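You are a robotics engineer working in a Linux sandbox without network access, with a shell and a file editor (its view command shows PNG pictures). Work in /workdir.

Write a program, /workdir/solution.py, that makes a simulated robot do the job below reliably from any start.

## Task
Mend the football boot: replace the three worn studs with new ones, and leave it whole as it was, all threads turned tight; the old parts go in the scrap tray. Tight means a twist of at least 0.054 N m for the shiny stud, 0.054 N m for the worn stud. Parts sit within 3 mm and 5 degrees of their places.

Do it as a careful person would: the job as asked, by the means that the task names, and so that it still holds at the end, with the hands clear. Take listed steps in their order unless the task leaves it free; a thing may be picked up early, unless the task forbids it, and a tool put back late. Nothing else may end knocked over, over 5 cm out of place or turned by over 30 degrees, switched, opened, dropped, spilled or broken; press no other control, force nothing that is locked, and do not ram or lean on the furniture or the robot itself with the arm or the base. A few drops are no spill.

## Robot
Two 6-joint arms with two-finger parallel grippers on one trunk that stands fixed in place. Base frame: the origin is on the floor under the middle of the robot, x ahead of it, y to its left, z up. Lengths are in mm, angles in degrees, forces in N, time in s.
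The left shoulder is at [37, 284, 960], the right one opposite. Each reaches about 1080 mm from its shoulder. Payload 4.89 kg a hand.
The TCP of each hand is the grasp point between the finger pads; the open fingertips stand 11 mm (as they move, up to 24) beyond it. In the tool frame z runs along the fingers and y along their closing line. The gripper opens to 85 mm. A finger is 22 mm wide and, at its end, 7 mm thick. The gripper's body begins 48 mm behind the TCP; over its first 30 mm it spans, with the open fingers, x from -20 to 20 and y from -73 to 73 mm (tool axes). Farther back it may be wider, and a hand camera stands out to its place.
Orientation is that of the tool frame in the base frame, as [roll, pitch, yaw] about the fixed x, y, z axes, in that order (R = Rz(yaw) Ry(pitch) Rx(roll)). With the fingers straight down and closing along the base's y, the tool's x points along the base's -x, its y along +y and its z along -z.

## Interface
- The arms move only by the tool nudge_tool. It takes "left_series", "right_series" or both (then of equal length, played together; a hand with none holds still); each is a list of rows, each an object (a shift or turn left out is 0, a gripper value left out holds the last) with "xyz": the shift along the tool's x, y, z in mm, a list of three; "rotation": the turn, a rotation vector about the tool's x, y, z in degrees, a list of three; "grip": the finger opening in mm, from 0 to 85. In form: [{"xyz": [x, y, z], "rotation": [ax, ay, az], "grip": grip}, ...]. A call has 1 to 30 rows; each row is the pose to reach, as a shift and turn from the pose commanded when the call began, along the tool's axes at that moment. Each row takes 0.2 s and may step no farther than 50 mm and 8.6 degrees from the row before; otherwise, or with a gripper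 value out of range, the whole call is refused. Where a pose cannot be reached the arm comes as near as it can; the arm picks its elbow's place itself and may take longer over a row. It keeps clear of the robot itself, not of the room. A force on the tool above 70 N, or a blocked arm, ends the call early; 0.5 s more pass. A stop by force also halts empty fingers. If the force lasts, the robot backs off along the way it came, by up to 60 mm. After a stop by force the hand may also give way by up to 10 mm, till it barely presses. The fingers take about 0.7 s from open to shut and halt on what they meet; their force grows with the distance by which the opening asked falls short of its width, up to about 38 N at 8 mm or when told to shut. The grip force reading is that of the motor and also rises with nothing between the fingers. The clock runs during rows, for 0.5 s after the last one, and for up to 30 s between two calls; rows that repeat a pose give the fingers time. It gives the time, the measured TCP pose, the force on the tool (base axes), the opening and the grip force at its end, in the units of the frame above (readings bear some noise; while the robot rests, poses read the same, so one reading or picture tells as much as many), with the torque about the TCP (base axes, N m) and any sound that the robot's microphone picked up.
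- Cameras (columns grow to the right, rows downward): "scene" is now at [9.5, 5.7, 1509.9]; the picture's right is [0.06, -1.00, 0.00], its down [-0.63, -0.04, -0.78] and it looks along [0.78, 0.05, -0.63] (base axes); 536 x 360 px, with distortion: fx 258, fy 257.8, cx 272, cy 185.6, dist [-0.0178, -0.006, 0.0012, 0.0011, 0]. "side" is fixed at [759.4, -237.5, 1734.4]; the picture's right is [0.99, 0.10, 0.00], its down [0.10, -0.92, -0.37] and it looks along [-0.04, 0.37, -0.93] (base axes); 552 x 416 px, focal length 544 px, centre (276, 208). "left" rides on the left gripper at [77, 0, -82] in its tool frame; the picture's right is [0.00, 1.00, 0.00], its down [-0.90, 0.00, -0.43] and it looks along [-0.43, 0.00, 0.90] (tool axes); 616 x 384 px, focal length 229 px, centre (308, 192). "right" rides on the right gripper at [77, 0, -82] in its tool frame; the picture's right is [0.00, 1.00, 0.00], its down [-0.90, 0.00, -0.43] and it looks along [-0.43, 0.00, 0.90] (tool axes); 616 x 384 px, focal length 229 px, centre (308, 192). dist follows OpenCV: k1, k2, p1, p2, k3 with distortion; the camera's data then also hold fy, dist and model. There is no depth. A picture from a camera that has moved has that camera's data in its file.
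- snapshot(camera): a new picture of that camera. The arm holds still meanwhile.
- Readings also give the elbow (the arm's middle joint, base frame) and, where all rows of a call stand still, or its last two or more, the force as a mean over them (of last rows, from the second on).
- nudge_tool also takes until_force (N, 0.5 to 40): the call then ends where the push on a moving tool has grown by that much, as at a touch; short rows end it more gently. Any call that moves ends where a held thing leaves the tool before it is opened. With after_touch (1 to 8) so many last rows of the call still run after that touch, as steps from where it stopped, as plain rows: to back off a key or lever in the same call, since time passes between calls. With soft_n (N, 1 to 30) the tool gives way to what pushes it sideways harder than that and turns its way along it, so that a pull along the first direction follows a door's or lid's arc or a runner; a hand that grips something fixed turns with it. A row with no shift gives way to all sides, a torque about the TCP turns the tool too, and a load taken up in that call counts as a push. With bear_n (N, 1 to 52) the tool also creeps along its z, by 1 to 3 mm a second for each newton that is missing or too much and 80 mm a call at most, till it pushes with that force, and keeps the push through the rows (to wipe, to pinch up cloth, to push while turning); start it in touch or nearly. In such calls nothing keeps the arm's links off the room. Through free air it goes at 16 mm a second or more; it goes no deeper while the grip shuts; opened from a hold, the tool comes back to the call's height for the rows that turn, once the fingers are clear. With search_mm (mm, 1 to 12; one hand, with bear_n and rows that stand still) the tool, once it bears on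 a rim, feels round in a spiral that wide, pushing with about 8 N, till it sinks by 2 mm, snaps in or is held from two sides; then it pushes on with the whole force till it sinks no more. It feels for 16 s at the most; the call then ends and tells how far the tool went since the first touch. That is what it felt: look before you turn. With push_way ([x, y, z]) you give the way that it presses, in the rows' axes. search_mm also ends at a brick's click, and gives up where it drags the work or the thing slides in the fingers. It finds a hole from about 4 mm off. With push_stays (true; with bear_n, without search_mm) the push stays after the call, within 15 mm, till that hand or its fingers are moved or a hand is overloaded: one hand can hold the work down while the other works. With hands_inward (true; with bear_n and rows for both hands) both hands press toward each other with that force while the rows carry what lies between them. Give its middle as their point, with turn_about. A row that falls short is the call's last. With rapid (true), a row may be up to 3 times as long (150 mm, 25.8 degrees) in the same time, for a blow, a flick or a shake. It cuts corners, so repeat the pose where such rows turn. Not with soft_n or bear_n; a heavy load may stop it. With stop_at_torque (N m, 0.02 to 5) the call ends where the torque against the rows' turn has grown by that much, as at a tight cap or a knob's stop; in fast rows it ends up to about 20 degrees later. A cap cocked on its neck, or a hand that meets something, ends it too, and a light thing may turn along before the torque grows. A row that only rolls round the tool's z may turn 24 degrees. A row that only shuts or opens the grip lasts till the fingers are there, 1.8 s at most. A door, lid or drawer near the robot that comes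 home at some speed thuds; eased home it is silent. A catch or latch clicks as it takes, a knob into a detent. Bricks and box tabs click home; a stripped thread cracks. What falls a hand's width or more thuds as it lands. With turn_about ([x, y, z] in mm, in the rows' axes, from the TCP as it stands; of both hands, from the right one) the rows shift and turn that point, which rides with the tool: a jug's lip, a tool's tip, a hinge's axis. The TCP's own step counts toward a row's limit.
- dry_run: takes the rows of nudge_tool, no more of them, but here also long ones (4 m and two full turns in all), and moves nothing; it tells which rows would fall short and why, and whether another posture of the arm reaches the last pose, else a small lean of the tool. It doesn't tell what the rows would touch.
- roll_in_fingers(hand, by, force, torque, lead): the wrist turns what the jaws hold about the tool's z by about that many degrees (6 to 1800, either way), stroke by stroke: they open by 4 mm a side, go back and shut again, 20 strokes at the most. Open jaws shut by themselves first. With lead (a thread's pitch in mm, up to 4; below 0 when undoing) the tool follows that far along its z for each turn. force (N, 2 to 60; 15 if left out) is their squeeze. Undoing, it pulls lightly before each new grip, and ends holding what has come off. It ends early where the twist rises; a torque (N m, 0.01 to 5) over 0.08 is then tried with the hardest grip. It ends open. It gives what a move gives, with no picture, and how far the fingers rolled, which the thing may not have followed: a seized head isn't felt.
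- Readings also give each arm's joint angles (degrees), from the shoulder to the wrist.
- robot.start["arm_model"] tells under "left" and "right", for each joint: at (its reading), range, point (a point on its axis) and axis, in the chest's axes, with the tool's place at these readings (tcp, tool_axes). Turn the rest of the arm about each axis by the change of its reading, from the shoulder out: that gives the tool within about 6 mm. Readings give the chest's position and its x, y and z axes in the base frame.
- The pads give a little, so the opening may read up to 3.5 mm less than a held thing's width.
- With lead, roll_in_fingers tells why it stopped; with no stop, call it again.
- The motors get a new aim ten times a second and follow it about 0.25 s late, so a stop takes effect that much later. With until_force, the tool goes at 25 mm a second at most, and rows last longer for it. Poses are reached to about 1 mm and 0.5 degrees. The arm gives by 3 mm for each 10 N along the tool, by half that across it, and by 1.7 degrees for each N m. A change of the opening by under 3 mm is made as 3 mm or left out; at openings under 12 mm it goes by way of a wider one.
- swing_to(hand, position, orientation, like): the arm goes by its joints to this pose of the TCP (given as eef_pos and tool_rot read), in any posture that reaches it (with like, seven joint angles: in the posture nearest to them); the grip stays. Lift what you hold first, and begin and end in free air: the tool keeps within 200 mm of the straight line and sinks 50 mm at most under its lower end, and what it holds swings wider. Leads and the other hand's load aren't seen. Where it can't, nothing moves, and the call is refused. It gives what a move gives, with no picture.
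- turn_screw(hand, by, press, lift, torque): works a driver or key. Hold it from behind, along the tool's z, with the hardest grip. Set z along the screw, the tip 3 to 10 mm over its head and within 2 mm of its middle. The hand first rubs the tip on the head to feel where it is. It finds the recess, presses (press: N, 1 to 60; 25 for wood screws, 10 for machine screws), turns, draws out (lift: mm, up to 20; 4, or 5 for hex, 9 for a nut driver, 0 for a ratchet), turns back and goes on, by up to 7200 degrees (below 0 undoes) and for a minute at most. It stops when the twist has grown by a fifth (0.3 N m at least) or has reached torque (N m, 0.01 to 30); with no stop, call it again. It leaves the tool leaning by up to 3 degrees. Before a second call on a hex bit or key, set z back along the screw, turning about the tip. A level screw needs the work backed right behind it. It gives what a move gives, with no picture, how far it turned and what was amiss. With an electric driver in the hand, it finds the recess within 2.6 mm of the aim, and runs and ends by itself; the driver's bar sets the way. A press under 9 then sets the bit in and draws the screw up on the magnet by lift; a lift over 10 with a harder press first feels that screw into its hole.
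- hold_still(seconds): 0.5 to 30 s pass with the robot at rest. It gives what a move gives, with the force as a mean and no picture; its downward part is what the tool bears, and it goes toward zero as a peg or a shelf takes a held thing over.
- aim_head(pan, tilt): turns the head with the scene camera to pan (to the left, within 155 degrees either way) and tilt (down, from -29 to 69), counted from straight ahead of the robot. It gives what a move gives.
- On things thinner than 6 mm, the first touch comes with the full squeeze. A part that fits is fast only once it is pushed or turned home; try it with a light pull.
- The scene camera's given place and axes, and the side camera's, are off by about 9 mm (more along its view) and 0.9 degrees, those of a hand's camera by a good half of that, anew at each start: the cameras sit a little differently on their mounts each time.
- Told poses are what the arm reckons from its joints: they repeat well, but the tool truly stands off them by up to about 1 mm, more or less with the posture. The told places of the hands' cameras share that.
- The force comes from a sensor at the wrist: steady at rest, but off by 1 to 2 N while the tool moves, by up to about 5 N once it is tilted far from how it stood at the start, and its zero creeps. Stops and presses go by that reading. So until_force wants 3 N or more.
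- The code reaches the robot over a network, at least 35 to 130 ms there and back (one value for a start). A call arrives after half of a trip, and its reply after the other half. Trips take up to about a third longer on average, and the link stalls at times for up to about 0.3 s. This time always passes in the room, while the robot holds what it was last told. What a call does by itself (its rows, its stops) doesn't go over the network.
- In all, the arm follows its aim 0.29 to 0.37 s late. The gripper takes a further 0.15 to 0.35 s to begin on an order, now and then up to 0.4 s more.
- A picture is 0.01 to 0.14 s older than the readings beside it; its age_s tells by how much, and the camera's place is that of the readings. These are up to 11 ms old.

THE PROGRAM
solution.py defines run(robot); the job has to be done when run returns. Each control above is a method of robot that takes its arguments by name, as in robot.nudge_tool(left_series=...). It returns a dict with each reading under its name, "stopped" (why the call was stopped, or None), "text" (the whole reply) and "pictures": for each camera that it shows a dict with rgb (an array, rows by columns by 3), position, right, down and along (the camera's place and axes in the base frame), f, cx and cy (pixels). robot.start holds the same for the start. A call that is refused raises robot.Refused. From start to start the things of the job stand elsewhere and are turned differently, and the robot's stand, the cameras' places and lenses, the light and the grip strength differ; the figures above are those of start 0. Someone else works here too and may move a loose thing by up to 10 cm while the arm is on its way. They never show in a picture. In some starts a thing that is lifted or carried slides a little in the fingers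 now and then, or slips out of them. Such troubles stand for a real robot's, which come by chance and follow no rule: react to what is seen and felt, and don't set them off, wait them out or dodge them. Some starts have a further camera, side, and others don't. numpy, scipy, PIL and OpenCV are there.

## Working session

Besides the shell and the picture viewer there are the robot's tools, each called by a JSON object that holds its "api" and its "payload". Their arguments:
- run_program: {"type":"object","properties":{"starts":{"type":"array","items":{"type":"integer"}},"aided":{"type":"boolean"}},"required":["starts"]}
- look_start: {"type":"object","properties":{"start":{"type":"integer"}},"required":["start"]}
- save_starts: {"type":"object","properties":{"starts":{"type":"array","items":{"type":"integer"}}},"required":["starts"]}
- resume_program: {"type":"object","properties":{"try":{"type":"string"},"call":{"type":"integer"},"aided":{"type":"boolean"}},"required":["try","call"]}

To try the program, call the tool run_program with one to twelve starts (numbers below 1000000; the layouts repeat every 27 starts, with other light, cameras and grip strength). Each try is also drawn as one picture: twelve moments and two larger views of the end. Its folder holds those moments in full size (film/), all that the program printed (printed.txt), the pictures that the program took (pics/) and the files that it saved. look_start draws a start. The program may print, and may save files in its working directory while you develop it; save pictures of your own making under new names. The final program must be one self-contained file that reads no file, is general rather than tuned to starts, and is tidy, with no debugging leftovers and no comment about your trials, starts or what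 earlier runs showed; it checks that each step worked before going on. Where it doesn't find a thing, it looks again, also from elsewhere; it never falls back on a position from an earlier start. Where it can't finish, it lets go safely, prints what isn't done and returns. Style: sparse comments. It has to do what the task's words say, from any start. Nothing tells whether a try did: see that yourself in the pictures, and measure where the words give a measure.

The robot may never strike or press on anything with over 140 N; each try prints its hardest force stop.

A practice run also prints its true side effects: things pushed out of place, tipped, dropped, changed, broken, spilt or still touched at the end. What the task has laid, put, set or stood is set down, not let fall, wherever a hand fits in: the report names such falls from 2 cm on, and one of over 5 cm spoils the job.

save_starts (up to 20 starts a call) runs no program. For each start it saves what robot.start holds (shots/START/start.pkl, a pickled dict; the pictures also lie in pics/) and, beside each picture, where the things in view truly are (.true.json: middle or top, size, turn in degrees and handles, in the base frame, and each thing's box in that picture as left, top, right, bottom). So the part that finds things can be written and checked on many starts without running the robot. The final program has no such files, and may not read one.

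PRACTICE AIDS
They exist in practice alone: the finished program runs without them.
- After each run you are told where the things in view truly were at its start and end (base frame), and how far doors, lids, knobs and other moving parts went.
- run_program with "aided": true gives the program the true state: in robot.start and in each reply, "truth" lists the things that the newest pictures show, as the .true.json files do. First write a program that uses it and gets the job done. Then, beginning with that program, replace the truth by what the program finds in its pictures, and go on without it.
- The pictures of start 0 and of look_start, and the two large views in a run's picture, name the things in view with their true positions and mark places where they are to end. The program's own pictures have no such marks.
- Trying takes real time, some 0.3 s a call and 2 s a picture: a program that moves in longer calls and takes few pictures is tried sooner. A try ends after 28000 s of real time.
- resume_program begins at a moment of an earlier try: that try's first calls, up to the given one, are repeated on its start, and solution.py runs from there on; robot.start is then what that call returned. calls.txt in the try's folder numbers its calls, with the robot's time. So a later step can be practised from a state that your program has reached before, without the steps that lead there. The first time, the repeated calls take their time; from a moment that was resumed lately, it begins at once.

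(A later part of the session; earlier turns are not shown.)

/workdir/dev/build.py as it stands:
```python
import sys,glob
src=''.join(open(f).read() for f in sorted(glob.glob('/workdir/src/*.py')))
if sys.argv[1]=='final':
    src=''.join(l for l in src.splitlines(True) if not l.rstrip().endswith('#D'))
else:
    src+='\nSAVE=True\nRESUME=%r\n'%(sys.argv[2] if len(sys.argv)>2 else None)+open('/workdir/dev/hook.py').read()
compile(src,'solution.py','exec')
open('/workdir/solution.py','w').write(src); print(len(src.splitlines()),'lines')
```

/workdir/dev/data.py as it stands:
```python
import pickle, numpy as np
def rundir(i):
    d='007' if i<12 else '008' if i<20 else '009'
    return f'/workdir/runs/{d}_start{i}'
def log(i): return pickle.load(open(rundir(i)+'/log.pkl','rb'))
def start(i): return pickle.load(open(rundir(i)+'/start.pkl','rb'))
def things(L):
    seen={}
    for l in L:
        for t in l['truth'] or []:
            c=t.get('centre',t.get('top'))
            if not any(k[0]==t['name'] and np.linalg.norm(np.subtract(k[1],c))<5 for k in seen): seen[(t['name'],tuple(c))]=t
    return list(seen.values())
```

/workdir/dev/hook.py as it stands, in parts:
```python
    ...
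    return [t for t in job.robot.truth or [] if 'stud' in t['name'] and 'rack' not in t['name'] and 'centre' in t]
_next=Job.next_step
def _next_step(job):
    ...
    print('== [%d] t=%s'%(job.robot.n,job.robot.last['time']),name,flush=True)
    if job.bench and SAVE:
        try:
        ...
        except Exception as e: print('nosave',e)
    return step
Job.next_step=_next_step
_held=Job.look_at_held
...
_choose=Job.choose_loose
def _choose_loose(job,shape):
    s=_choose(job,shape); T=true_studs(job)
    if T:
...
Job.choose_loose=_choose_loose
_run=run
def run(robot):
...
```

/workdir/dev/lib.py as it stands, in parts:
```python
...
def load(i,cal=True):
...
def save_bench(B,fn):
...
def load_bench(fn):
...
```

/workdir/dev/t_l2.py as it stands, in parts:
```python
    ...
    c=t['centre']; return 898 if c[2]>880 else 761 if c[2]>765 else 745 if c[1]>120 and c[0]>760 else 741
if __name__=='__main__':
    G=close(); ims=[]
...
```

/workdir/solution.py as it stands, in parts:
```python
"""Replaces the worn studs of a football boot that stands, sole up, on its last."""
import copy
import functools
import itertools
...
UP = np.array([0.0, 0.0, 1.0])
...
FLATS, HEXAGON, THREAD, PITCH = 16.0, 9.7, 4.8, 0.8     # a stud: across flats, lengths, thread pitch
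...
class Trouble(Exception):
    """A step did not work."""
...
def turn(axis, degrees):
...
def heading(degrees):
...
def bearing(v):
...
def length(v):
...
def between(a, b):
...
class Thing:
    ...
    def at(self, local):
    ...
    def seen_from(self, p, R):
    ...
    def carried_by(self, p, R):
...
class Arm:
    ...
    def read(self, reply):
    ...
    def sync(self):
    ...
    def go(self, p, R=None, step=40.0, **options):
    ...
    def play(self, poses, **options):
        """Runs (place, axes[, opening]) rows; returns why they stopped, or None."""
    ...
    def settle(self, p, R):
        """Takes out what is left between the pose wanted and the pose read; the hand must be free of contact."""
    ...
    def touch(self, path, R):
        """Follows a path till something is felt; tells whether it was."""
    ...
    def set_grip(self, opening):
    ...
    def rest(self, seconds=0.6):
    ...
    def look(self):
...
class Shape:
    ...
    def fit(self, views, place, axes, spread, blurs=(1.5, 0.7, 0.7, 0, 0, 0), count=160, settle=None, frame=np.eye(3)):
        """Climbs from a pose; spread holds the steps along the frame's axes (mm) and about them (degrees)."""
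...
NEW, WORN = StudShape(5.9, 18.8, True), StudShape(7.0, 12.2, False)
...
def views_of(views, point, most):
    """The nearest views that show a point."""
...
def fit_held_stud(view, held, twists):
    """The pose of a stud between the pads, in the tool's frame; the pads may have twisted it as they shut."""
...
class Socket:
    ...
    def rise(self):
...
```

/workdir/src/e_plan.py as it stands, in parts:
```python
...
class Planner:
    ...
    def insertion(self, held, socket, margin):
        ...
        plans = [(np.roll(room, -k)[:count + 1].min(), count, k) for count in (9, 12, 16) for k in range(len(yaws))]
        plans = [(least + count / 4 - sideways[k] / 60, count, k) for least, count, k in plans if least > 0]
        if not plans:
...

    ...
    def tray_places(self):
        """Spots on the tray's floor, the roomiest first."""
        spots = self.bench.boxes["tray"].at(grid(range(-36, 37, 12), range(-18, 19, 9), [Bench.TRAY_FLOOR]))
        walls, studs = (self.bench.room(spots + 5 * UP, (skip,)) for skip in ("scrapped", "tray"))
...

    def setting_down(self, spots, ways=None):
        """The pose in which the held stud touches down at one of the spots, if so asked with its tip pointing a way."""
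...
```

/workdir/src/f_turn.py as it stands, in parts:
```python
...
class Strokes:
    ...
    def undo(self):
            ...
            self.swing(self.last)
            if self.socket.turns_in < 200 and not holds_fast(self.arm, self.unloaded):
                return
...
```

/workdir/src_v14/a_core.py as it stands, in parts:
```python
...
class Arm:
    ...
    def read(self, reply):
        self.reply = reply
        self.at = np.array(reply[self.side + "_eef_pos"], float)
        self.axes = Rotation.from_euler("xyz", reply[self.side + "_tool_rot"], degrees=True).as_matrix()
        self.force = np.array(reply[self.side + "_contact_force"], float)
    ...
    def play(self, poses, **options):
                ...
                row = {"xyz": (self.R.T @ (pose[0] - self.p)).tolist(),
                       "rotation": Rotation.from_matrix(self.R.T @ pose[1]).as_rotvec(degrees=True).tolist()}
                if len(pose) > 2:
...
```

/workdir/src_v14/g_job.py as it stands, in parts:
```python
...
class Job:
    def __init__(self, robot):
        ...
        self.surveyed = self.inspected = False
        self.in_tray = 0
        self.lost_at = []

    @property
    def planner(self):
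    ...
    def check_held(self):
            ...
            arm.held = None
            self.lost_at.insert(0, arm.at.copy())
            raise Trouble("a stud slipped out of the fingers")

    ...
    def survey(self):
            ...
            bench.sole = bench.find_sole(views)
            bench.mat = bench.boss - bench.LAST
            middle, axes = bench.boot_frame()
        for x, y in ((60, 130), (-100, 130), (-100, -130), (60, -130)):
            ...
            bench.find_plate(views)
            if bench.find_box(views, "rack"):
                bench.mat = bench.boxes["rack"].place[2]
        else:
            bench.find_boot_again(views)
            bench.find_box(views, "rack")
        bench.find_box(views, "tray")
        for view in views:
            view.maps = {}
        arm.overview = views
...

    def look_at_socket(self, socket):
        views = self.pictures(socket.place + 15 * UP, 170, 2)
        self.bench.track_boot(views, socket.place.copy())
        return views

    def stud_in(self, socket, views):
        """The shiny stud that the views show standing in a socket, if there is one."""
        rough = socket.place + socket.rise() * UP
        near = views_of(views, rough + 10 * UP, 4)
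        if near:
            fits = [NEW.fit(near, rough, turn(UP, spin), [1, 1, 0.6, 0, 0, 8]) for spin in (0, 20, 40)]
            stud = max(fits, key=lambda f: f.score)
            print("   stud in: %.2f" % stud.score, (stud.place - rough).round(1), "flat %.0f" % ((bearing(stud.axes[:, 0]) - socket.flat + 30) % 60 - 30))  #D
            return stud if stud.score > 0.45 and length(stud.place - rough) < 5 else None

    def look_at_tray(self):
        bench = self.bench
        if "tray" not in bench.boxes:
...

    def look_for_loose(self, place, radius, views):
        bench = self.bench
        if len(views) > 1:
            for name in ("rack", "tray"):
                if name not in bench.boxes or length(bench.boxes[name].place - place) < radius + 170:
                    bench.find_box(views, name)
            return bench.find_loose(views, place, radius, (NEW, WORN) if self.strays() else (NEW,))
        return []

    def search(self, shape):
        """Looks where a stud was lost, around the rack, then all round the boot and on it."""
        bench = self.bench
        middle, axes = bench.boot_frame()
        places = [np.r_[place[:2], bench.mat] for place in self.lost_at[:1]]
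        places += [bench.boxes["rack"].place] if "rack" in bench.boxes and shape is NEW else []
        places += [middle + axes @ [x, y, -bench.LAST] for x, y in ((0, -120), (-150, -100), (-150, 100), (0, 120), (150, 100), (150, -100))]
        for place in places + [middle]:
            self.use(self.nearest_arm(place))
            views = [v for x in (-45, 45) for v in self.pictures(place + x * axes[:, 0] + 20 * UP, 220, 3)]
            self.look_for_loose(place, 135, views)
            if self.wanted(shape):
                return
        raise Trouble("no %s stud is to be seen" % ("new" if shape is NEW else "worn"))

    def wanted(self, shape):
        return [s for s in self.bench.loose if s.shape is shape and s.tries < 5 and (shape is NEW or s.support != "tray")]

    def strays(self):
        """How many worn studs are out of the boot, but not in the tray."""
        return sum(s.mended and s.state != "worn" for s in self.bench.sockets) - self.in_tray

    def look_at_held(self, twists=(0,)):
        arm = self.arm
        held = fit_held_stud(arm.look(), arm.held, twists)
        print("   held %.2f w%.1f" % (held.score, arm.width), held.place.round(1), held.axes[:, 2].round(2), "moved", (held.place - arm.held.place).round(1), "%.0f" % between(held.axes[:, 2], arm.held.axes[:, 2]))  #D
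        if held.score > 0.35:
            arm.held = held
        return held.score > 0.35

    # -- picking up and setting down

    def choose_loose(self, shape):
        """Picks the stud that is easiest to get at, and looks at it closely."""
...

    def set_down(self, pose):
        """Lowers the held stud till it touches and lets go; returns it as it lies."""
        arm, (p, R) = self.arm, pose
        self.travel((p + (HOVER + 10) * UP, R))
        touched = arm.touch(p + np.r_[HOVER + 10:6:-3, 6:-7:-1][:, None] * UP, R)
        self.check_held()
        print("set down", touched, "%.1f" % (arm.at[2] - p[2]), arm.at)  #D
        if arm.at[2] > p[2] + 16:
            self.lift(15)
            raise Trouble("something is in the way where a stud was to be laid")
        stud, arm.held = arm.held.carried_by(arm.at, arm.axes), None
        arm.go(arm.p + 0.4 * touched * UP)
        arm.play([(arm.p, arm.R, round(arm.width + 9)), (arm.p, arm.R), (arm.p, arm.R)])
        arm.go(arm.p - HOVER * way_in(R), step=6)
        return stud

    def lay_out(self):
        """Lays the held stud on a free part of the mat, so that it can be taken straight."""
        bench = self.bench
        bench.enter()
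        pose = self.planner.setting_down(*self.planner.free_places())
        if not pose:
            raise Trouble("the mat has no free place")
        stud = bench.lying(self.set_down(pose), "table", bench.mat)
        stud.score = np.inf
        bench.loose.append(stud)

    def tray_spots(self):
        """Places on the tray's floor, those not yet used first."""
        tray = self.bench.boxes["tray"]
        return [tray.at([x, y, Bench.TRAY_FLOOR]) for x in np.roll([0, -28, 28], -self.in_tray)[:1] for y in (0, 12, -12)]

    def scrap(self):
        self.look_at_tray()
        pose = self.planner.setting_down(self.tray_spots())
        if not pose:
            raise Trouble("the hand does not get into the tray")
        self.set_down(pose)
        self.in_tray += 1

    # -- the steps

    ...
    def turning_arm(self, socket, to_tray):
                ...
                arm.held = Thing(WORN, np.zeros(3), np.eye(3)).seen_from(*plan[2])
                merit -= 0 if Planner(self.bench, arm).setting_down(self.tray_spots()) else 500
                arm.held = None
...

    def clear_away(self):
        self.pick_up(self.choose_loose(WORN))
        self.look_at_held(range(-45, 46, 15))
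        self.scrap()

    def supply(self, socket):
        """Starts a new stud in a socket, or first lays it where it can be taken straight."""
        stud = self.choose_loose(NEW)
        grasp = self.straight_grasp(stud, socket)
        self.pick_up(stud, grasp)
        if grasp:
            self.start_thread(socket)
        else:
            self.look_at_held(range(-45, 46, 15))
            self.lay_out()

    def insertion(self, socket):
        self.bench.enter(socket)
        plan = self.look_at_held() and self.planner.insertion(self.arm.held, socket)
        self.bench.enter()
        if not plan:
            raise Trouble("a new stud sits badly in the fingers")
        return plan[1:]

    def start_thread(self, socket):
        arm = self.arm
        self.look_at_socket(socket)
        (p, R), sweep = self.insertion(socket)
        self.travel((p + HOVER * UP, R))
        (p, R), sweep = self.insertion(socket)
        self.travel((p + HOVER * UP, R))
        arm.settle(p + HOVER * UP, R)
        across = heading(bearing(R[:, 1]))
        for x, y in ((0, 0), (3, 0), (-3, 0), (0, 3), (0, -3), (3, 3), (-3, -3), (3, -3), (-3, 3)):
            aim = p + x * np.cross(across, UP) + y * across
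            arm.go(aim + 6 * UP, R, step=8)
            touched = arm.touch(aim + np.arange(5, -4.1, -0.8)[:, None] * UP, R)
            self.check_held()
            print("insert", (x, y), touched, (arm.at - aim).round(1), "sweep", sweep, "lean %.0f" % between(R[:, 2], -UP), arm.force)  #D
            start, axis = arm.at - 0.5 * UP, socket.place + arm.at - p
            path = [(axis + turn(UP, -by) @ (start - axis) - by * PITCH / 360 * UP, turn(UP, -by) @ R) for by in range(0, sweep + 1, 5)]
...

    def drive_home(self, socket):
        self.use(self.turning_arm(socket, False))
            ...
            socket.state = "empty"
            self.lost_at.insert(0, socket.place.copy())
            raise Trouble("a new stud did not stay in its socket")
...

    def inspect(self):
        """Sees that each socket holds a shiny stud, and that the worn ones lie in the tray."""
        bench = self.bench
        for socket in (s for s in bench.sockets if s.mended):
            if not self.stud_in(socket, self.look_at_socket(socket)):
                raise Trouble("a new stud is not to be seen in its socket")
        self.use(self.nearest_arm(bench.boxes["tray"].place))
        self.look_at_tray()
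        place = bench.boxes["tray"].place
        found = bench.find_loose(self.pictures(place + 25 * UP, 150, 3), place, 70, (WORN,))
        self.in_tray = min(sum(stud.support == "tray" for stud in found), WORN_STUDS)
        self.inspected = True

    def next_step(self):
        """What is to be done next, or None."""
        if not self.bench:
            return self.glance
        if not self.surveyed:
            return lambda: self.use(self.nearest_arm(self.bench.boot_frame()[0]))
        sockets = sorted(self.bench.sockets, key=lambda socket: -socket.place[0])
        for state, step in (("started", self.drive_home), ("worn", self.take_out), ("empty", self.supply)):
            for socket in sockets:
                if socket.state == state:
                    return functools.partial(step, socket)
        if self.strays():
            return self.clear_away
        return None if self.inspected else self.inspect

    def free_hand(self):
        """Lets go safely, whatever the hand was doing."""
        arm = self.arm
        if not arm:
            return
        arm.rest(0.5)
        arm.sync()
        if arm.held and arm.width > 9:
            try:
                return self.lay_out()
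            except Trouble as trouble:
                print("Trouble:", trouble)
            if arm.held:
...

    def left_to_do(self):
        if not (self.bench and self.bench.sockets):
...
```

```bash
cd /workdir && cat > dev/ed.py <<'E'
def sub(fn,old,new):
    s=open(fn).read(); assert s.count(old)==1,(fn,old[:60],s.count(old)); open(fn,'w').write(s.replace(old,new))
def span(fn,a,b,new):
    s=open(fn).read(); assert s.count(a)==1,(fn,a,s.count(a)); i=s.index(a); j=s.index(b,i) if b else len(s); open(fn,'w').write(s[:i]+new+s[j:])
A,B,C,D,P,T,J=('/workdir/src/'+n+'.py' for n in 'a_core b_fit c_calib d_scene e_plan f_turn g_job'.split())
E
cd dev && python - <<'E'
from ed import *
sub(T,"turns_in < 200 and","turns_in < 500 and")
sub(J,"""        self.in_tray = 0
""","")
sub(J,"""            bench.mat = bench.boss - bench.LAST
""","")
span(J,"""            if bench.find_box(views, "rack"):""","""        for view in views:""",'''        else:
            bench.find_boot_again(views)
        for name in ("rack", "tray"):
            bench.find_box(views, name)
''')
span(J,"    def look_at_socket(self","    def look_at_tray",'''    def look_at_socket(self, socket):
        bench = self.bench
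        views = self.pictures(0.7 * socket.place + 0.3 * bench.boot_frame()[0] + 15 * UP, 175, 3)
        bench.track_boot(views, socket.place.copy())
        return views

    def stud_in(self, socket, views):
        """The shiny stud that the views show standing in a socket, if there is one."""
        rough = socket.place + socket.rise() * UP
        near = views_of(views, rough + 10 * UP, 4)
        if near:
            fits = [shape.fit(near, rough, turn(UP, spin), [1, 1, 0.6, 0, 0, 8]) for shape in (NEW, WORN) for spin in (0, 20, 40)]
            stud = max(fits, key=lambda f: f.score)
            print("   stud in: %.2f" % stud.score, stud.shape is NEW, (stud.place - rough).round(1), "flat %.0f" % ((bearing(stud.axes[:, 0]) - socket.flat + 30) % 60 - 30))  #D
            return stud if stud.shape is NEW and stud.score > 0.6 and length(stud.place - rough) < 5 else None

''')
span(J,"    def look_for_loose(self","    # -- picking up",'''    def look_for_loose(self, place, radius, views):
        bench = self.bench
        if len(views) > 1:
            for name in ("rack", "tray"):
                if name not in bench.boxes or length(bench.boxes[name].place - place) < radius + 170:
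                    bench.find_box(views, name)
            return bench.find_loose(views, place, radius)
        return []

    def look_around(self, place):
        along = self.bench.boot_frame()[1][:, 0]
        self.use(self.nearest_arm(place))
        views = [view for x in (-45, 45) for view in self.pictures(place + x * along + 20 * UP, 220, 3)]
        return self.look_for_loose(place, 135, views)

    def look_for_lost(self):
        """Looks on the boot and on the table below where a stud was lost."""
        bench, place = self.bench, self.lost_at.pop()
        known = len(bench.loose)
        for level in (bench.boss, bench.mat):
            spot = np.r_[place[:2], level]
            if len(bench.loose) <= known and (level == bench.mat or length(bench.sole - spot).min() < 70):
                self.look_around(spot)

    def search(self, shape):
        """Looks around the rack or in the tray, then all round the boot and on it."""
        bench = self.bench
        middle, axes = bench.boot_frame()
        if shape is WORN:
            self.count_scrapped()
        places = [bench.boxes["rack"].place] if "rack" in bench.boxes and shape is NEW else []
        places += [middle + axes @ [x, y, -bench.LAST] for x, y in
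                   ((0, -130), (-150, -100), (-150, 100), (0, 130), (150, 100), (150, -100))]
        for place in places + [middle]:
            if self.wanted(shape) or shape is WORN and not self.strays():
                return
            self.look_around(place)
        if not self.wanted(shape):
            raise Trouble("no %s stud is to be seen" % ("new" if shape is NEW else "worn"))

    def wanted(self, shape):
        return [stud for stud in self.bench.loose if stud.shape is shape]

    def strays(self):
        """How many worn studs are out of the boot, but not in the tray."""
        return max(sum(s.mended and s.state != "worn" for s in self.bench.sockets) - len(self.bench.scrapped), 0)

    def count_scrapped(self):
        bench = self.bench
        self.use(self.nearest_arm(self.tray().place))
        self.look_at_tray()
        tray = self.tray()
        found = bench.find_loose(self.pictures(tray.place + 25 * UP, 150, 4), tray.place, 75)
        bench.scrapped = [(s.middle - tray.place) @ tray.axes for s in found if s.shape is WORN and s.support == "tray"]

    def look_at_held(self, twists=(0,)):
        arm = self.arm
        held = fit_held_stud(arm.look(), arm.held, twists)
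        print("   held %.2f w%.1f" % (held.score, arm.width), held.place.round(1), held.axes[:, 2].round(2), "moved", (held.place - arm.held.place).round(1), "%.0f" % between(held.axes[:, 2], arm.held.axes[:, 2]))  #D
        if held.score > 0.4:
            arm.held = held
        return held.score > 0.4

''')
span(J,"    def look_at_tray(self","    def look_for_loose",'''    def tray(self):
        if "tray" not in self.bench.boxes:
            raise Trouble("the tray has not been seen")
        return self.bench.boxes["tray"]

    def look_at_tray(self):
        views = []
        for distance in (220, 330):
            views += self.pictures(self.tray().place + 25 * UP, distance, 2)
            if views and self.bench.find_box(views, "tray"):
                return self.bench.enter()
        raise Trouble("the tray is not where it was")

''')
span(J,"    def choose_loose(self","    def set_down(self",'''    def ease(self, stud, arm, socket):
        """How good a choice a loose stud is for an arm."""
        self.bench.enter(stud)
        grasps = Planner(self.bench, arm).grasps(stud, False)
        ease = grasps[0][0] + 12 * bool(socket and self.straight_grasp(stud, arm, socket)) if grasps else -25
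        ease += 25 * min(stud.score, 0.8) + 15 * (stud.support == "boot") - 3 * stud.tries
        return ease + 2 * (arm is self.arm) - length(arm.base - stud.middle) / 30

    def choose_loose(self, shape, socket=None):
        """Picks the stud that is easiest to get at, and looks at it closely."""
        bench = self.bench
        for _ in range(6):
            self.search(shape)
            stud, arm = max(itertools.product(self.wanted(shape), self.arms), key=lambda pair: self.ease(*pair, socket))
            self.use(arm)
            views = self.pictures(stud.middle + 8 * UP, 150, 3)
            near = [s for s in self.look_for_loose(stud.middle, 50, views) if length(s.middle - stud.middle) < 25]
            found = [s for s in near if s.shape is shape and s.score > 0.68]
            if found:
                return min(found, key=lambda s: length(s.middle - stud.middle))
            bench.phantoms.append(stud.middle)
            bench.loose = [s for s in bench.loose if s is not stud and not (s in near and s.score <= 0.68)]
        raise Trouble("no stud is where it was seen")

    def straight_grasp(self, stud, arm, socket):
        """The best grasp from which the stud can go straight into the socket."""
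        planner, kinds = Planner(self.bench, arm), {}
        self.bench.enter(stud)
        for grasp in planner.grasps(stud, True):
            kinds.setdefault(round(15 * stud.axes[:, 2] @ grasp[2][:, 0]), grasp)
        self.bench.enter(socket)
        plans = [(planner.insertion(stud.seen_from(*grasp[1:3]), socket, 1.5), grasp) for grasp in kinds.values()]
        return max(((plan[0] + grasp[0], grasp) for plan, grasp in plans if plan), key=lambda pair: pair[0], default=(0, None))[1]

    def pick_up(self, stud, grasp=None):
        arm, bench = self.arm, self.bench
        bench.enter(stud)
        grasp = grasp or next(iter(self.planner.grasps(stud, False)), None)
        stud.tries += 1
        bench.awkward.append(stud.middle)
        if not grasp:
            raise Trouble("the fingers find no room beside a stud")
        merit, p, R, opening = grasp
        way = way_in(R)
        bench.enter()
        self.travel((p - HOVER * way, R), opening)
        arm.settle(p - HOVER * way, R)
        touched = arm.touch(p + np.r_[-HOVER:-4:2, -4:4.1][:, None] * way, R)
        short = (p - arm.at) @ way
        print("pick %s merit %.1f lean %.0f open %d short %.1f" % (stud.middle.round(1), merit, between(R[:, 2], -UP), opening, short), touched, arm.force)  #D
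        if short < 2.5:
            arm.go(arm.p - (0.9 if touched else 2) * way)
            arm.play([(arm.p, arm.R, 0), (arm.p, arm.R)])
        if short >= 2.5 or not 11.5 < arm.width < 25.5:
            arm.set_grip(opening)
            arm.go(p - HOVER * way, step=8)
            raise Trouble("the fingers did not get round a stud")
        arm.held = stud.seen_from(arm.at, arm.axes)
        bench.loose = [s for s in bench.loose if s is not stud]
        bench.enter()
        arm.play([(arm.p + 3 * UP - back * way, R) for back in np.linspace(0, HOVER, 5)])
        self.check_held()

''')
span(J,"    def set_down(self","    # -- the steps",'''    def set_down(self, pose):
        """Lowers the held stud till it touches and lets go; returns it as it lies, or None if something is in the way."""
        arm, (p, R) = self.arm, pose
        self.travel((p + (HOVER + 10) * UP, R))
        touched = arm.touch(p + np.r_[HOVER + 10:6:-3, 6:-10:-1][:, None] * UP, R)
        self.check_held()
        print("set down", touched, "%.1f" % (arm.at[2] - p[2]), arm.at)  #D
        if arm.at[2] > p[2] + 11:
            return self.lift(20)
        stud, arm.held = arm.held.carried_by(arm.at, arm.axes), None
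        arm.go(arm.p + 0.4 * touched * UP)
        arm.play([(arm.p, arm.R, round(arm.width + 9)), (arm.p, arm.R), (arm.p, arm.R)])
        arm.go(arm.p - HOVER * way_in(R), step=6)
        return stud

    def lay_out(self):
        """Lays the held stud on a free part of the mat, so that it can be taken straight."""
        bench = self.bench
        for _ in range(3):
            bench.enter()
            pose = self.planner.setting_down(*self.planner.free_places())
            stud = pose and self.set_down(pose)
            if stud:
                stud.score = 1.0
                return bench.loose.append(bench.lying(stud, "table", bench.mat))
            bench.awkward += [np.r_[pose[0][:2], bench.mat]] * 2 if pose else []
        raise Trouble("the mat has no free place")

    def scrap(self):
        spots = None
        for attempt in range(3):
            self.look_at_tray()
            pose = self.planner.setting_down(self.planner.tray_places()[3 * attempt:])
            stud = pose and self.set_down(pose)
            if stud:
                return self.bench.scrapped.append((stud.at(stud.shape.middle) - self.tray().place) @ self.tray().axes)
            self.look_at_held()
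        raise Trouble("the hand does not get into the tray")

'''.replace("        spots = None\n",""))
sub(J,"merit -= 0 if Planner(self.bench, arm).setting_down(self.tray_spots()) else 500","""planner = Planner(self.bench, arm)
                merit -= 0 if planner.setting_down(planner.tray_places()[:3]) else 500""")
span(J,"    def clear_away(self","    def drive_home(self",'''    def clear_away(self):
        if not self.wanted(WORN):
            return self.search(WORN)
        self.pick_up(self.choose_loose(WORN))
        self.look_at_held(range(-45, 46, 15))
        self.scrap()

    def supply(self, socket):
        """Starts a new stud in a socket, or first lays it where it can be taken straight."""
        stud = self.choose_loose(NEW, socket)
        if self.straight_grasp(stud, self.arm, socket):
            self.look_at_socket(socket)
        grasp = self.straight_grasp(stud, self.arm, socket)
        self.pick_up(stud, grasp)
        if grasp:
            self.bench.awkward.pop()
            self.start_thread(socket)
        else:
            self.look_at_held(range(-45, 46, 15))
            self.lay_out()

    def hover(self, socket):
        """Brings the held stud upright over a socket; gives the pose in which it touches, and the room to turn."""
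        self.bench.enter(socket)
        plan = self.planner.insertion(self.arm.held, socket, 0.5)
        self.bench.enter()
        if not plan:
            raise Trouble("a new stud sits badly in the fingers")
        _, (p, R), sweep = plan
        self.travel((p + HOVER * UP, R))
        return p, R, sweep

    def start_thread(self, socket):
        """Sets the held stud on a socket and turns it till a pull shows that it has taken; feels around if it has not."""
        arm = self.arm
        self.hover(socket)
        if not self.look_at_held():
            raise Trouble("a new stud is not to be seen in the fingers")
        p, R, sweep = self.hover(socket)
        arm.settle(p + HOVER * UP, R)
        unloaded, above = arm.rest()[2], HOVER
        for shift in [0 * UP] + [3.4 * heading(bearing(R[:, 1]) + 90 + side) for side in (0, 180, 60, 240, 120, 300)]:
            aim = p + shift
            arm.go(aim + above * UP, R)
            touched = arm.touch(aim + np.r_[above:6:-3, 5:-5.5:-0.8][:, None] * UP, R)
            self.check_held()
            print("insert", shift.round(), touched, (arm.at - aim).round(1), "sweep", sweep, "lean %.0f" % between(R[:, 2], -UP), arm.force)  #D
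            if not touched or arm.at[2] > aim[2] + 6.5:
                break
            start, axis = arm.at - 0.5 * UP, socket.place + arm.at - p
            stopped = arm.play([(axis + turn(UP, -by) @ (start - axis) - by * PITCH / 360 * UP, turn(UP, -by) @ R)
                                for by in range(0, sweep + 1, 5)])
            self.check_held()
            if not stopped and holds_fast(arm, unloaded):
                socket.state, socket.turns_in = "started", sweep
                socket.flat, arm.held = bearing((arm.axes @ arm.held.axes)[:, 0]), None
                arm.set_grip(NARROW)
                return self.lift()
            above = max(arm.at[2] - aim[2], 0) + 3
            arm.go(arm.p + 3 * UP)
        self.lift()
        raise Trouble("a new stud does not take the thread")

''')
sub(J,"self.lost_at.insert(0, socket.place.copy())","self.lost_at.append(socket.place.copy())")
sub(J,"""            self.lost_at.insert(0, arm.at.copy())
            raise""","""            self.lost_at.append(arm.at.copy())
            raise""")
span(J,"    def inspect(self","    def left_to_do",'''    def inspect(self):
        """Sees that each socket holds a shiny stud, and that the worn ones lie in the tray."""
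        for socket in (s for s in self.bench.sockets if s.mended):
            if not self.stud_in(socket, self.look_at_socket(socket)):
                raise Trouble("a new stud is not to be seen in its socket")
        self.count_scrapped()
        self.inspected = not self.strays()

    def open_steps(self):
        """What is still to be done, the most pressing first, each as a method and its arguments."""
        if not self.bench:
            return [(self.glance,)]
        if not self.surveyed:
            return [(self.use, self.nearest_arm(self.bench.boot_frame()[0]))]
        sockets = sorted(self.bench.sockets, key=lambda socket: -socket.place[0])
        steps = [(self.drive_home, s) for s in sockets if s.state == "started"]
        steps += [(self.look_for_lost,)] * bool(self.lost_at) + [(self.clear_away,)] * bool(self.strays())
        steps += [(self.take_out, s) for s in sockets if s.state == "worn"]
        steps += [(self.supply, s) for s in sockets if s.state == "empty"]
        return steps or [(self.inspect,)] * (not self.inspected)

    def free_hand(self):
        """Lets go safely, whatever the hand was doing."""
        arm = self.arm
        arm.rest(0.5)
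        arm.sync()
        if arm.held and arm.width > 9:
            try:
                return self.lay_out()
            except (Trouble, self.robot.Refused) as trouble:
                print("Trouble:", trouble)
            if arm.held:
                arm.touch(arm.p - np.arange(3, 400, 3)[:, None] * UP, arm.R)
        if arm.held:
            self.lost_at.append(arm.at.copy())
        arm.held = None
        if arm.width < NARROW - 3:
            arm.set_grip(NARROW)
        if arm.p[2] < self.bench.boss + 60:
            self.lift()

    def work(self):
        """Takes the steps one by one; one that keeps failing is put off, and in the end given up."""
        setbacks = collections.Counter()
        for _ in range(70):
            step = min(self.open_steps(), key=lambda step: setbacks[step] // 2, default=None)
            if not step or setbacks[step] >= 6:
                return
            self.begin(step)  #D
            try:
                step[0](*step[1:])
            except (Trouble, self.robot.Refused) as trouble:
                print("Trouble:", trouble)
                setbacks[step] += 1
                self.surveyed = False
                if self.arm:
                    self.free_hand()

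''')
sub(A,"import copy\n","import collections\nimport copy\n")
s=open('hook.py').read()
i=s.index("_next=Job.next_step"); j=s.index("    if job.bench and SAVE:")
s=s[:i]+'''class Cap(Exception): pass
def _begin(job,step):
    print('== [%d] t=%s'%(job.robot.n,job.robot.last['time']),step[0].__name__,*[s.place[:2].round() for s in step[1:] if isinstance(s,Socket)],flush=True)
'''+s[j:]
s=s.replace("    return step\nJob.next_step=_next_step","Job.begin=_begin")
s=s.replace("def _choose_loose(job,shape):\n    s=_choose(job,shape)","def _choose_loose(job,shape,socket=None):\n    s=_choose(job,shape,socket)")
s=s.replace("            s.n+=1\n","            s.n+=1\n            if s.last['time']>CAP: raise Cap()\n")
s=s.replace("_run=run",'''_inspect=Job.inspect
def _insp(job):
    _inspect(job)
    if OLD and job.inspected:
        for s in job.bench.sockets:
            if not s.mended:
                try:
                    job.use(job.turning_arm(s,False)); job.look_at_socket(s); st=job.take_hold(s,-1); st.grip(); print('OLD',s.place.round(),st.tighten(),s.turns_in); job.arm.set_grip(26); job.lift()
                except Trouble as t: print('old',t); job.free_hand()
Job.inspect=_insp
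_run=run''')
open('hook.py','w').write(s)
s=open('build.py').read()
s=s.replace("SAVE=True","SAVE=True\\nCAP=2700\\nOLD=True")
open('build.py','w').write(s)
E
cd .. && python dev/build.py dev && python -m pyflakes solution.py 2>/dev/null | head; sed -n 1,130p src/g_job.py | sed -n 95,130p
```

```text
1912 lines
                    self.bench.sole = sole
                    self.bench.enter()
                    return
        raise Trouble("the boot is not to be seen")

    def survey(self):
        """Looks the bench over from above; the first time, an arm's camera is calibrated on these pictures."""
        arm, bench = self.arm, self.bench
        fresh = "plate" not in bench.boxes
        if not arm.calibrated:
            arm.set_grip(85)
        middle, axes = bench.boot_frame()
        views = [v for x in (-55, 55) for v in self.pictures(middle + x * axes[:, 0], 250, 3, bench.boss + 60)]
        if len(views) < 3:
            raise Trouble("the %s camera cannot be brought over the boot" % arm.side)
        if fresh:
            bench.sole = bench.find_sole(views)
            middle, axes = bench.boot_frame()
        for x, y in ((60, 130), (-100, 130), (-100, -130), (60, -130)):
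            views += self.pictures(middle + axes @ [x, y, -bench.LAST], 300, 2, bench.boss + 45)
        if not arm.calibrated:
            calibrate(arm, views)
        if fresh:
            bench.find_sockets(views)
            bench.find_plate(views)
        else:
            bench.find_boot_again(views)
        for name in ("rack", "tray"):
            bench.find_box(views, name)
        for view in views:
            view.maps = {}
        arm.overview = views
        bench.find_clutter([view for each in self.arms for view in each.overview])
        bench.enter()
        arm.set_grip(NARROW)
        self.surveyed = True
```

```bash
cd /workdir/dev && python - <<'E'
from ed import *
sub(P,"plans = [(least + count / 4","plans = [(2.5 * least ** 0.5 + count / 4")
span(P,'''        spots = self.bench.boxes["tray"].at(''',"    def setting_down",'''        local = grid(range(-40, 41, 10), range(-18, 19, 9), [Bench.TRAY_FLOOR])
        spots = self.bench.boxes["tray"].at(local)
        walls, studs = (self.bench.room(spots + 5 * UP, (skip,)) for skip in ("scrapped", "tray"))
        merit = np.minimum(walls, 20) + 1.5 * np.minimum(studs, 16) + np.abs(local) @ [1 / 12, -1 / 6, 0]
        return spots[np.argsort(-merit)[:12]]

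''')
span(J,"        unloaded, above = arm.rest()","        self.lift()\n        raise Trouble(\"a new stud does not take",'''        unloaded, above = arm.rest()[2], HOVER
        for shift in [0 * UP] + [3.4 * heading(bearing(R[:, 1]) + 90 + side) for side in (0, 180, 60, 240, 120, 300)]:
            aim = p + shift
            touched = arm.touch(aim + np.r_[above:6:-3, 5:-5.5:-0.8][:, None] * UP, R)
            self.check_held()
            print("insert", shift.round(), touched, (arm.at - aim).round(1), "sweep", sweep, "lean %.0f" % between(R[:, 2], -UP), arm.force)  #D
            if not touched or arm.at[2] > aim[2] + 6.5:
                break
            start, axis, above = arm.at - 0.5 * UP, socket.place + arm.at - p, 9
            path = [(axis + turn(UP, -by) @ (start - axis) - by * PITCH / 360 * UP, turn(UP, -by) @ R) for by in range(0, sweep + 1, 5)]
            if arm.play(path):
                self.check_held()
                break
            if holds_fast(arm, unloaded):
                socket.state, socket.turns_in = "started", sweep
                socket.flat, arm.held = bearing((arm.axes @ arm.held.axes)[:, 0]), None
                arm.set_grip(NARROW)
                return self.lift()
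            arm.play([(at + 6 * UP, axes) for at, axes in path[::-1]])
''')
sub(J,'''        middle, axes = bench.boot_frame()
        if shape is WORN:
            self.count_scrapped()
''','''        middle, axes = bench.boot_frame()
        if shape is WORN and not self.wanted(shape):
            self.count_scrapped()
''')
sub(J,'''        if not self.wanted(shape):
            raise Trouble("no %s stud is''','''        if not self.wanted(shape):
            bench.phantoms, self.sure = [], max(self.sure - 0.04, 0.56)
            raise Trouble("no %s stud is''')
sub(J,"""            self.search(shape)
            stud, arm""","""            self.search(shape)
            if not self.wanted(shape):
                break
            stud, arm""")
sub(J,"s.shape is shape and s.score > 0.68]","s.shape is shape and s.score > self.sure]")
sub(J,"s in near and s.score <= 0.68)","s in near and s.score <= self.sure)")
sub(J,"        self.lost_at = []\n","        self.lost_at = []\n        self.sure = 0.68        # the score from which a close look counts as showing a stud\n")
E
cat > t_f.py <<'E'
# offline: find_loose on the 27 surveys, true and false scores
from lib import *
import io, contextlib
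for i in map(int,sys.argv[1:]):
    with contextlib.redirect_stdout(io.StringIO()):
        arm,V,T,st=load(i)
        b=np.array([t for t in T if t['name']=='football boot'][0]['centre']); b[2]=870
        B=Bench(b+[20,-15,0]); B.find_sockets(V); B.find_plate(V); B.find_box(V,'rack'); B.find_box(V,'tray'); B.find_clutter(V); B.enter()
        t0=time.time(); F=B.find_loose(V,B.boxes['rack'].place,135)
    true=[t for t in T if t['name']=='shiny stud' and t['centre'][2]<850]
    o='%2d plate %s '%(i,(B.boxes['plate'].place[:2]-B.boot_frame()[0][:2]).round(0))
    for t in true:
        m=[s for s in F if length(s.at([0,0,7])-t['centre'])<6]
        o+=' | t%d %s'%(t['tilt'],'%s%.2f e%.1f t%.0f'%('' if m[0].shape is NEW else 'WORN ',m[0].score,length(m[0].at([0,0,7])-t['centre']),between(m[0].axes[:,2],UP)) if m else 'MISSED')
    o+=' false '+str([(s.support,round(s.score,2)) for s in F if all(length(s.at([0,0,7])-t['centre'])>=6 for t in true)])
    print(o,'%.0fs'%(time.time()-t0),flush=True)
    B.loose=[s for s in B.loose if any(length(s.at([0,0,7])-t['centre'])<6 for t in true)]
    save_bench(B,'benches/%d.pkl'%i)
E
export OMP_NUM_THREADS=1 OPENBLAS_NUM_THREADS=1; (python t_f.py $(seq 0 2 26) > /tmp/a.txt 2>&1 &  python t_f.py $(seq 1 2 26) > /tmp/b.txt 2>&1; wait); sort -n /tmp/a.txt /tmp/b.txt
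```

```text
 0 plate [-29.   3.]  | t90 0.94 e1.1 t90 | t90 0.87 e1.8 t90 | t113 0.99 e0.7 t108 false [] 15s
 1 plate [-26.   3.]  | t90 0.80 e2.2 t95 | t90 0.99 e1.7 t90 | t90 0.82 e1.6 t90 false [] 14s
 2 plate [-26.   4.]  | t0 0.81 e0.8 t0 | t115 0.90 e1.0 t117 | t0 0.85 e0.8 t0 false [] 16s
 3 plate [-27.   3.]  | t90 0.92 e1.0 t90 | t90 0.86 e1.6 t90 | t90 0.70 e1.9 t90 false [] 15s
 4 plate [-29.   3.]  | t90 0.82 e0.8 t90 | t90 0.84 e1.0 t90 | t90 0.81 e1.3 t90 false [] 15s
 5 plate [-28.   2.]  | t90 1.00 e0.6 t90 | t90 0.92 e0.5 t90 | t90 0.95 e1.5 t96 false [] 15s
 6 plate [-30.   3.]  | t90 0.99 e0.8 t94 | t0 0.81 e1.3 t0 | t90 0.82 e0.9 t90 false [] 16s
 7 plate [-26.   4.]  | t90 0.83 e1.3 t90 | t90 0.87 e2.0 t90 | t90 0.89 e1.8 t90 false [] 14s
 8 plate [-29.   3.]  | t90 0.85 e0.6 t90 | t105 0.62 e3.8 t103 | t0 0.81 e0.6 t0 false [] 15s
 9 plate [-29.   3.]  | t90 0.88 e2.0 t96 | t90 0.84 e0.9 t90 | t90 0.73 e1.2 t90 false [] 14s
10 plate [-26.   4.]  | t125 0.66 e1.2 t121 | t90 0.72 e0.7 t90 | t90 0.94 e0.8 t90 false [] 15s
11 plate [-30.   3.]  | t85 0.82 e1.3 t90 | t90 0.93 e1.2 t97 | t90 0.78 e1.0 t90 false [] 14s
12 plate [-29.   4.]  | t90 0.86 e0.6 t90 | t90 0.86 e0.9 t90 | t90 0.75 e0.7 t90 false [] 13s
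13 plate [-27.   3.]  | t90 0.70 e1.2 t90 | t112 MISSED | t69 0.58 e1.5 t68 false [] 14s
14 plate [-26.   4.]  | t90 0.62 e1.4 t90 | t90 0.67 e0.9 t90 | t111 0.60 e2.4 t113 false [] 13s
15 plate [-25.   4.]  | t90 1.00 e2.2 t90 | t90 1.00 e2.5 t96 | t90 0.98 e2.1 t90 false [] 15s
16 plate [-20.  24.]  | t90 0.74 e1.1 t94 | t90 0.74 e1.5 t97 | t106 0.70 e1.1 t108 false [] 15s
17 plate [-27.   3.]  | t90 0.90 e0.8 t90 | t90 0.91 e1.0 t90 | t128 0.72 e0.9 t128 false [] 16s
18 plate [-28.   4.]  | t90 0.96 e0.5 t90 | t90 0.89 e0.5 t90 | t90 0.88 e0.3 t90 false [] 13s
19 plate [-27.   3.]  | t90 0.69 e1.8 t90 | t90 0.65 e2.2 t90 | t90 0.64 e2.1 t90 false [] 14s
20 plate [-29.   3.]  | t90 0.75 e0.8 t90 | t173 0.86 e1.8 t180 | t90 0.74 e1.7 t90 false [] 16s
21 plate [-27.   3.]  | t90 0.82 e1.2 t94 | t90 0.77 e1.2 t90 | t75 0.62 e1.8 t82 false [] 14s
22 plate [-30.   3.]  | t90 0.80 e0.6 t90 | t106 0.74 e1.5 t103 | t90 0.84 e1.1 t90 false [] 14s
23 plate [-28.   3.]  | t90 0.96 e1.2 t90 | t0 0.78 e0.8 t0 | t90 0.86 e1.1 t90 false [] 16s
24 plate [-29.   4.]  | t0 0.81 e0.8 t0 | t90 0.82 e0.2 t90 | t90 0.81 e0.6 t90 false [] 16s
25 plate [-27.   3.]  | t90 0.82 e2.0 t90 | t90 0.67 e2.7 t96 | t90 0.78 e1.1 t90 false [] 14s
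26 plate [-26.   4.]  | t0 0.88 e1.8 t0 | t90 0.76 e2.3 t97 | t92 0.79 e1.3 t87 false [] 16s
```

```bash
cd /workdir/dev && cat > fake.py <<'E'
# offline walk through the whole job: true planners, faked senses
from lib import *
import lib, io, contextlib, traceback
class Refused(Exception): pass
class Fake:
    Refused=Refused
    def __init__(s,st):
        s.start=st; s.t=0; s.state={k:v for k,v in st.items() if k.startswith(('left_','right_'))}; s.hold=lambda side:None; s.n=0
    def reply(s): return {**s.state,'stopped':None,'time':round(s.t)}
    def hold_still(s,seconds): s.t+=seconds; return s.reply()
    def nudge_tool(s,**k):
        side='left' if 'left_series' in k else 'right'; rows=k[side+'_series']; assert 1<=len(rows)<=30
        p=np.array(s.state[side+'_eef_pos']); R=Rotation.from_euler('xyz',s.state[side+'_tool_rot'],degrees=True).as_matrix()
        x0,R0=np.zeros(3),np.eye(3)
        for r in rows:
            x=np.array(r['xyz']); Q=Rotation.from_rotvec(r['rotation'],degrees=True).as_matrix(); d=Rotation.from_matrix(R0.T@Q).as_rotvec(degrees=True)
            if length(x-x0)>50 or length(d)>(24 if length(d[:2])<0.3 else 8.6): raise Refused('step %s %s'%(x-x0,d))
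            x0,R0=x,Q
            if 'grip' in r: s.state[side+'_width']=r['grip'] if r['grip']>16 else 16.0
        s.state[side+'_eef_pos']=p+R@x; s.state[side+'_tool_rot']=Rotation.from_matrix(R@Q).as_euler('xyz',degrees=True); s.t+=0.2*len(rows)+0.6
        return s.reply()
def touch(arm,path,R):
    who=sys._getframe(1).f_code.co_name; k={'pick_up':5,'set_down':10,'start_thread':8}.get(who,0)
    arm.play([(p,R) for p in path[:len(path)-k+1 if k else None]]); return k>0
Arm.touch=touch; Arm.look=lambda arm:None
lib.holds_fast=lambda arm,u: sys._getframe(1).f_code.co_name!='undo' or sys._getframe(1).f_locals['self'].socket.turns_in>0
Strokes.tighten=lambda s: s.socket.turns_in>HOME
Strokes.twist=lambda s: 0.1 if s.socket.turns_in>HOME and s.arm.grip<16 and s.sense<0 else 0
Bench.track_boot=lambda *a:None; Bench.find_boot_again=lambda *a:None; Bench.find_box=lambda b,v,n:b.boxes[n]; Bench.find_clutter=lambda *a:None
lib.calibrate=lambda arm,v:setattr(arm,'calibrated',True)
Arm.look=lambda arm:type('V',(),{})()
Job.stud_in=lambda j,s,v:Thing(NEW,s.place,turn(UP,s.flat)); Job.look_at_held=lambda j,t=0:True
rng=np.random.default_rng(0)
def settle(stud,B):
    a=stud.axes[:,2]; m=stud.middle+np.r_[rng.normal(size=2)*3,0]
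    yaw=bearing(a)+rng.normal()*12 if abs(a[2])<0.9 else rng.uniform(0,360)
    ax=turn(UP,yaw)@turn([0,1,0],40 if a[2]>0.7 else 90); p=m-ax@stud.shape.middle; p[2]=B.mat-(ax[2]@stud.shape.hull.T).min()
    s=B.lying(Thing(stud.shape,p,ax,0.95),'table',B.mat); s.real=True; return s
def find_loose(B,views,place,radius):
    B.loose=[s if hasattr(s,'real') else settle(s,B) for s in B.loose]
    if radius==75: return [B.lying(Thing(WORN,B.boxes['tray'].at(p),np.eye(3),1),'tray',B.mat+4) for p in B.scrapped]
    return [s for s in B.loose if length(s.middle-place)<radius]
Bench.find_loose=find_loose
Job.begin=lambda j,s:print('==',j.robot.t//1,s[0].__name__,*[x.place[:2].round() for x in s[1:] if isinstance(x,Socket)])
def walk(i):
    B=load_bench('benches/%d.pkl'%i); r=Fake(data.start(i)); job=Job(r); job.bench=B
    for s in B.loose: s.real=True; s.score=0.9
    if len(B.loose)<3: print('only',len(B.loose))
    job.work()
    for a in job.arms: job.park(a)
    return job
if __name__=='__main__':
  for i in map(int,sys.argv[1:]):
    f=io.StringIO(); t0=time.time(); job=None
    with contextlib.redirect_stdout(f):
        try: job=walk(i)
        except Exception: traceback.print_exc(file=sys.stdout)
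    txt=f.getvalue(); open('/tmp/fake%d.txt'%i,'w').write(txt)
    print(i,job and (job.left_to_do(),round(job.robot.t)),'supply',txt.count('supply'),re.findall('Trouble: (.*)|(\w*Error.*)',txt)[:6],'arms',''.join(x[0] for x in re.findall('strokes (\w+)',txt)),'sw',re.findall('strokes.*sweep (\d+)',txt),'%.0fs'%(time.time()-t0),flush=True)
E
export OMP_NUM_THREADS=1 OPENBLAS_NUM_THREADS=1; python fake.py 0; cut -c1-150 /tmp/fake0.txt | grep -v grip
```

```text
0 ([], 1383) supply 6 [] arms lllllr sw ['104', '340', '336', '104', '340', '340'] 58s
== 0 use
survey left 12 [0. 0. 0. 0. 0. 0.] boss 902.6 mat 741.8 {'plate': array([794.,  16.]), 'rack': array([ 818., -105.]), 'tray': array([818., 153.])} [('
== 30.0 take_out [891. -14.]
strokes left [890.5 -13.6 902.6] sweep 104 lean 20 t 39
out at -55
set down True 0.0 [791.5  153.   777.39]
== 315.0 take_out [831.  43.]
strokes left [831.   43.2 902.6] sweep 340 lean 0 t 324
out at -242
set down True 0.0 [848.5  153.   774.67]
== 431.0 take_out [716.  -6.]
strokes left [715.9  -6.3 902.6] sweep 336 lean 0 t 438
out at -236
set down True 0.0 [818.5  153.   774.67]
== 545.0 supply [891. -14.]
survey right 14 [0. 0. 0. 0. 0. 0.] boss 902.6 mat 741.8 {'plate': array([794.,  16.]), 'rack': array([ 818., -105.]), 'tray': array([818., 153.])} [(
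pick [ 825.2 -146.3  750.1] merit 5.2 lean 0 open 33 short 0.0 True [0. 0. 0.]
set down True 0.0 [687.82 126.65 766.84]
== 632.0 supply [891. -14.]
pick [692.4 129.6 749.8] merit 5.6 lean 52 open 29 short 0.0 True [0. 0. 0.]
insert [0. 0. 0.] True [ 0.  -0.   0.2] sweep 60 lean 38 [0. 0. 0.]
== 688.0 drive_home [891. -14.]
strokes left [890.5 -13.6 902.6] sweep 104 lean 20 t 695
tight at 2180
== 950.0 supply [831.  43.]
pick [ 859.1 -143.   750.8] merit 13.0 lean 0 open 33 short 0.0 True [0. 0. 0.]
set down True 0.0 [692.62 125.18 766.14]
== 996.0 supply [831.  43.]
pick [692.3 128.4 749.8] merit 5.6 lean 52 open 29 short 0.0 True [0. 0. 0.]
insert [0. 0. 0.] True [0.  0.  0.2] sweep 80 lean 38 [0. 0. 0.]
== 1048.0 drive_home [831.  43.]
strokes left [831.   43.2 902.6] sweep 340 lean 0 t 1056
tight at 2168
== 1144.0 supply [716.  -6.]
pick [818.4 -57.3 751. ] merit 6.0 lean 18 open 29 short 0.0 True [0. 0. 0.]
set down True 0.0 [689.77 128.46 771.92]
== 1189.0 supply [716.  -6.]
pick [695.9 132.8 749.8] merit 8.1 lean 64 open 29 short -0.0 True [0. 0. 0.]
insert [0. 0. 0.] True [0.  0.  0.2] sweep 80 lean 26 [0. 0. 0.]
== 1242.0 drive_home [716.  -6.]
strokes right [715.9  -6.3 902.6] sweep 340 lean 0 t 1249
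tight at 2208
== 1336.0 inspect/workdir/dev/fake.py:59: SyntaxWarning: invalid escape sequence '\w'
  print(i,job and (job.left_to_do(),round(job.robot.t)),'supply',txt.count('supply'),re.findall('Trouble: (.*)|(\w*Error.*)',txt)[:6],'arms',''.join(x[0] for x in re.findall('strokes (\w+)',txt)),'sw',re.findall('strokes.*sweep (\d+)',txt),'%.0fs'%(time.time()-t0),flush=True)
/workdir/dev/fake.py:59: SyntaxWarning: invalid escape sequence '\w'
  print(i,job and (job.left_to_do(),round(job.robot.t)),'supply',txt.count('supply'),re.findall('Trouble: (.*)|(\w*Error.*)',txt)[:6],'arms',''.join(x[0] for x in re.findall('strokes (\w+)',txt)),'sw',re.findall('strokes.*sweep (\d+)',txt),'%.0fs'%(time.time()-t0),flush=True)
/workdir/dev/fake.py:59: SyntaxWarning: invalid escape sequence '\d'
  print(i,job and (job.left_to_do(),round(job.robot.t)),'supply',txt.count('supply'),re.findall('Trouble: (.*)|(\w*Error.*)',txt)[:6],'arms',''.join(x[0] for x in re.findall('strokes (\w+)',txt)),'sw',re.findall('strokes.*sweep (\d+)',txt),'%.0fs'%(time.time()-t0),flush=True)
```

```bash
cd /workdir/dev && sed -i "s/re.findall('/re.findall(r'/g" fake.py && export OMP_NUM_THREADS=1 OPENBLAS_NUM_THREADS=1; (python fake.py $(seq 2 2 26) > /tmp/a.txt 2>&1 &  python fake.py $(seq 1 2 26) > /tmp/b.txt 2>&1; wait); sort -n /tmp/a.txt /tmp/b.txt | cut -c1-330
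```

```text
Still running in the background as job /tmp/bash_jobs.1000/f055104aabef (pid 4581).
```

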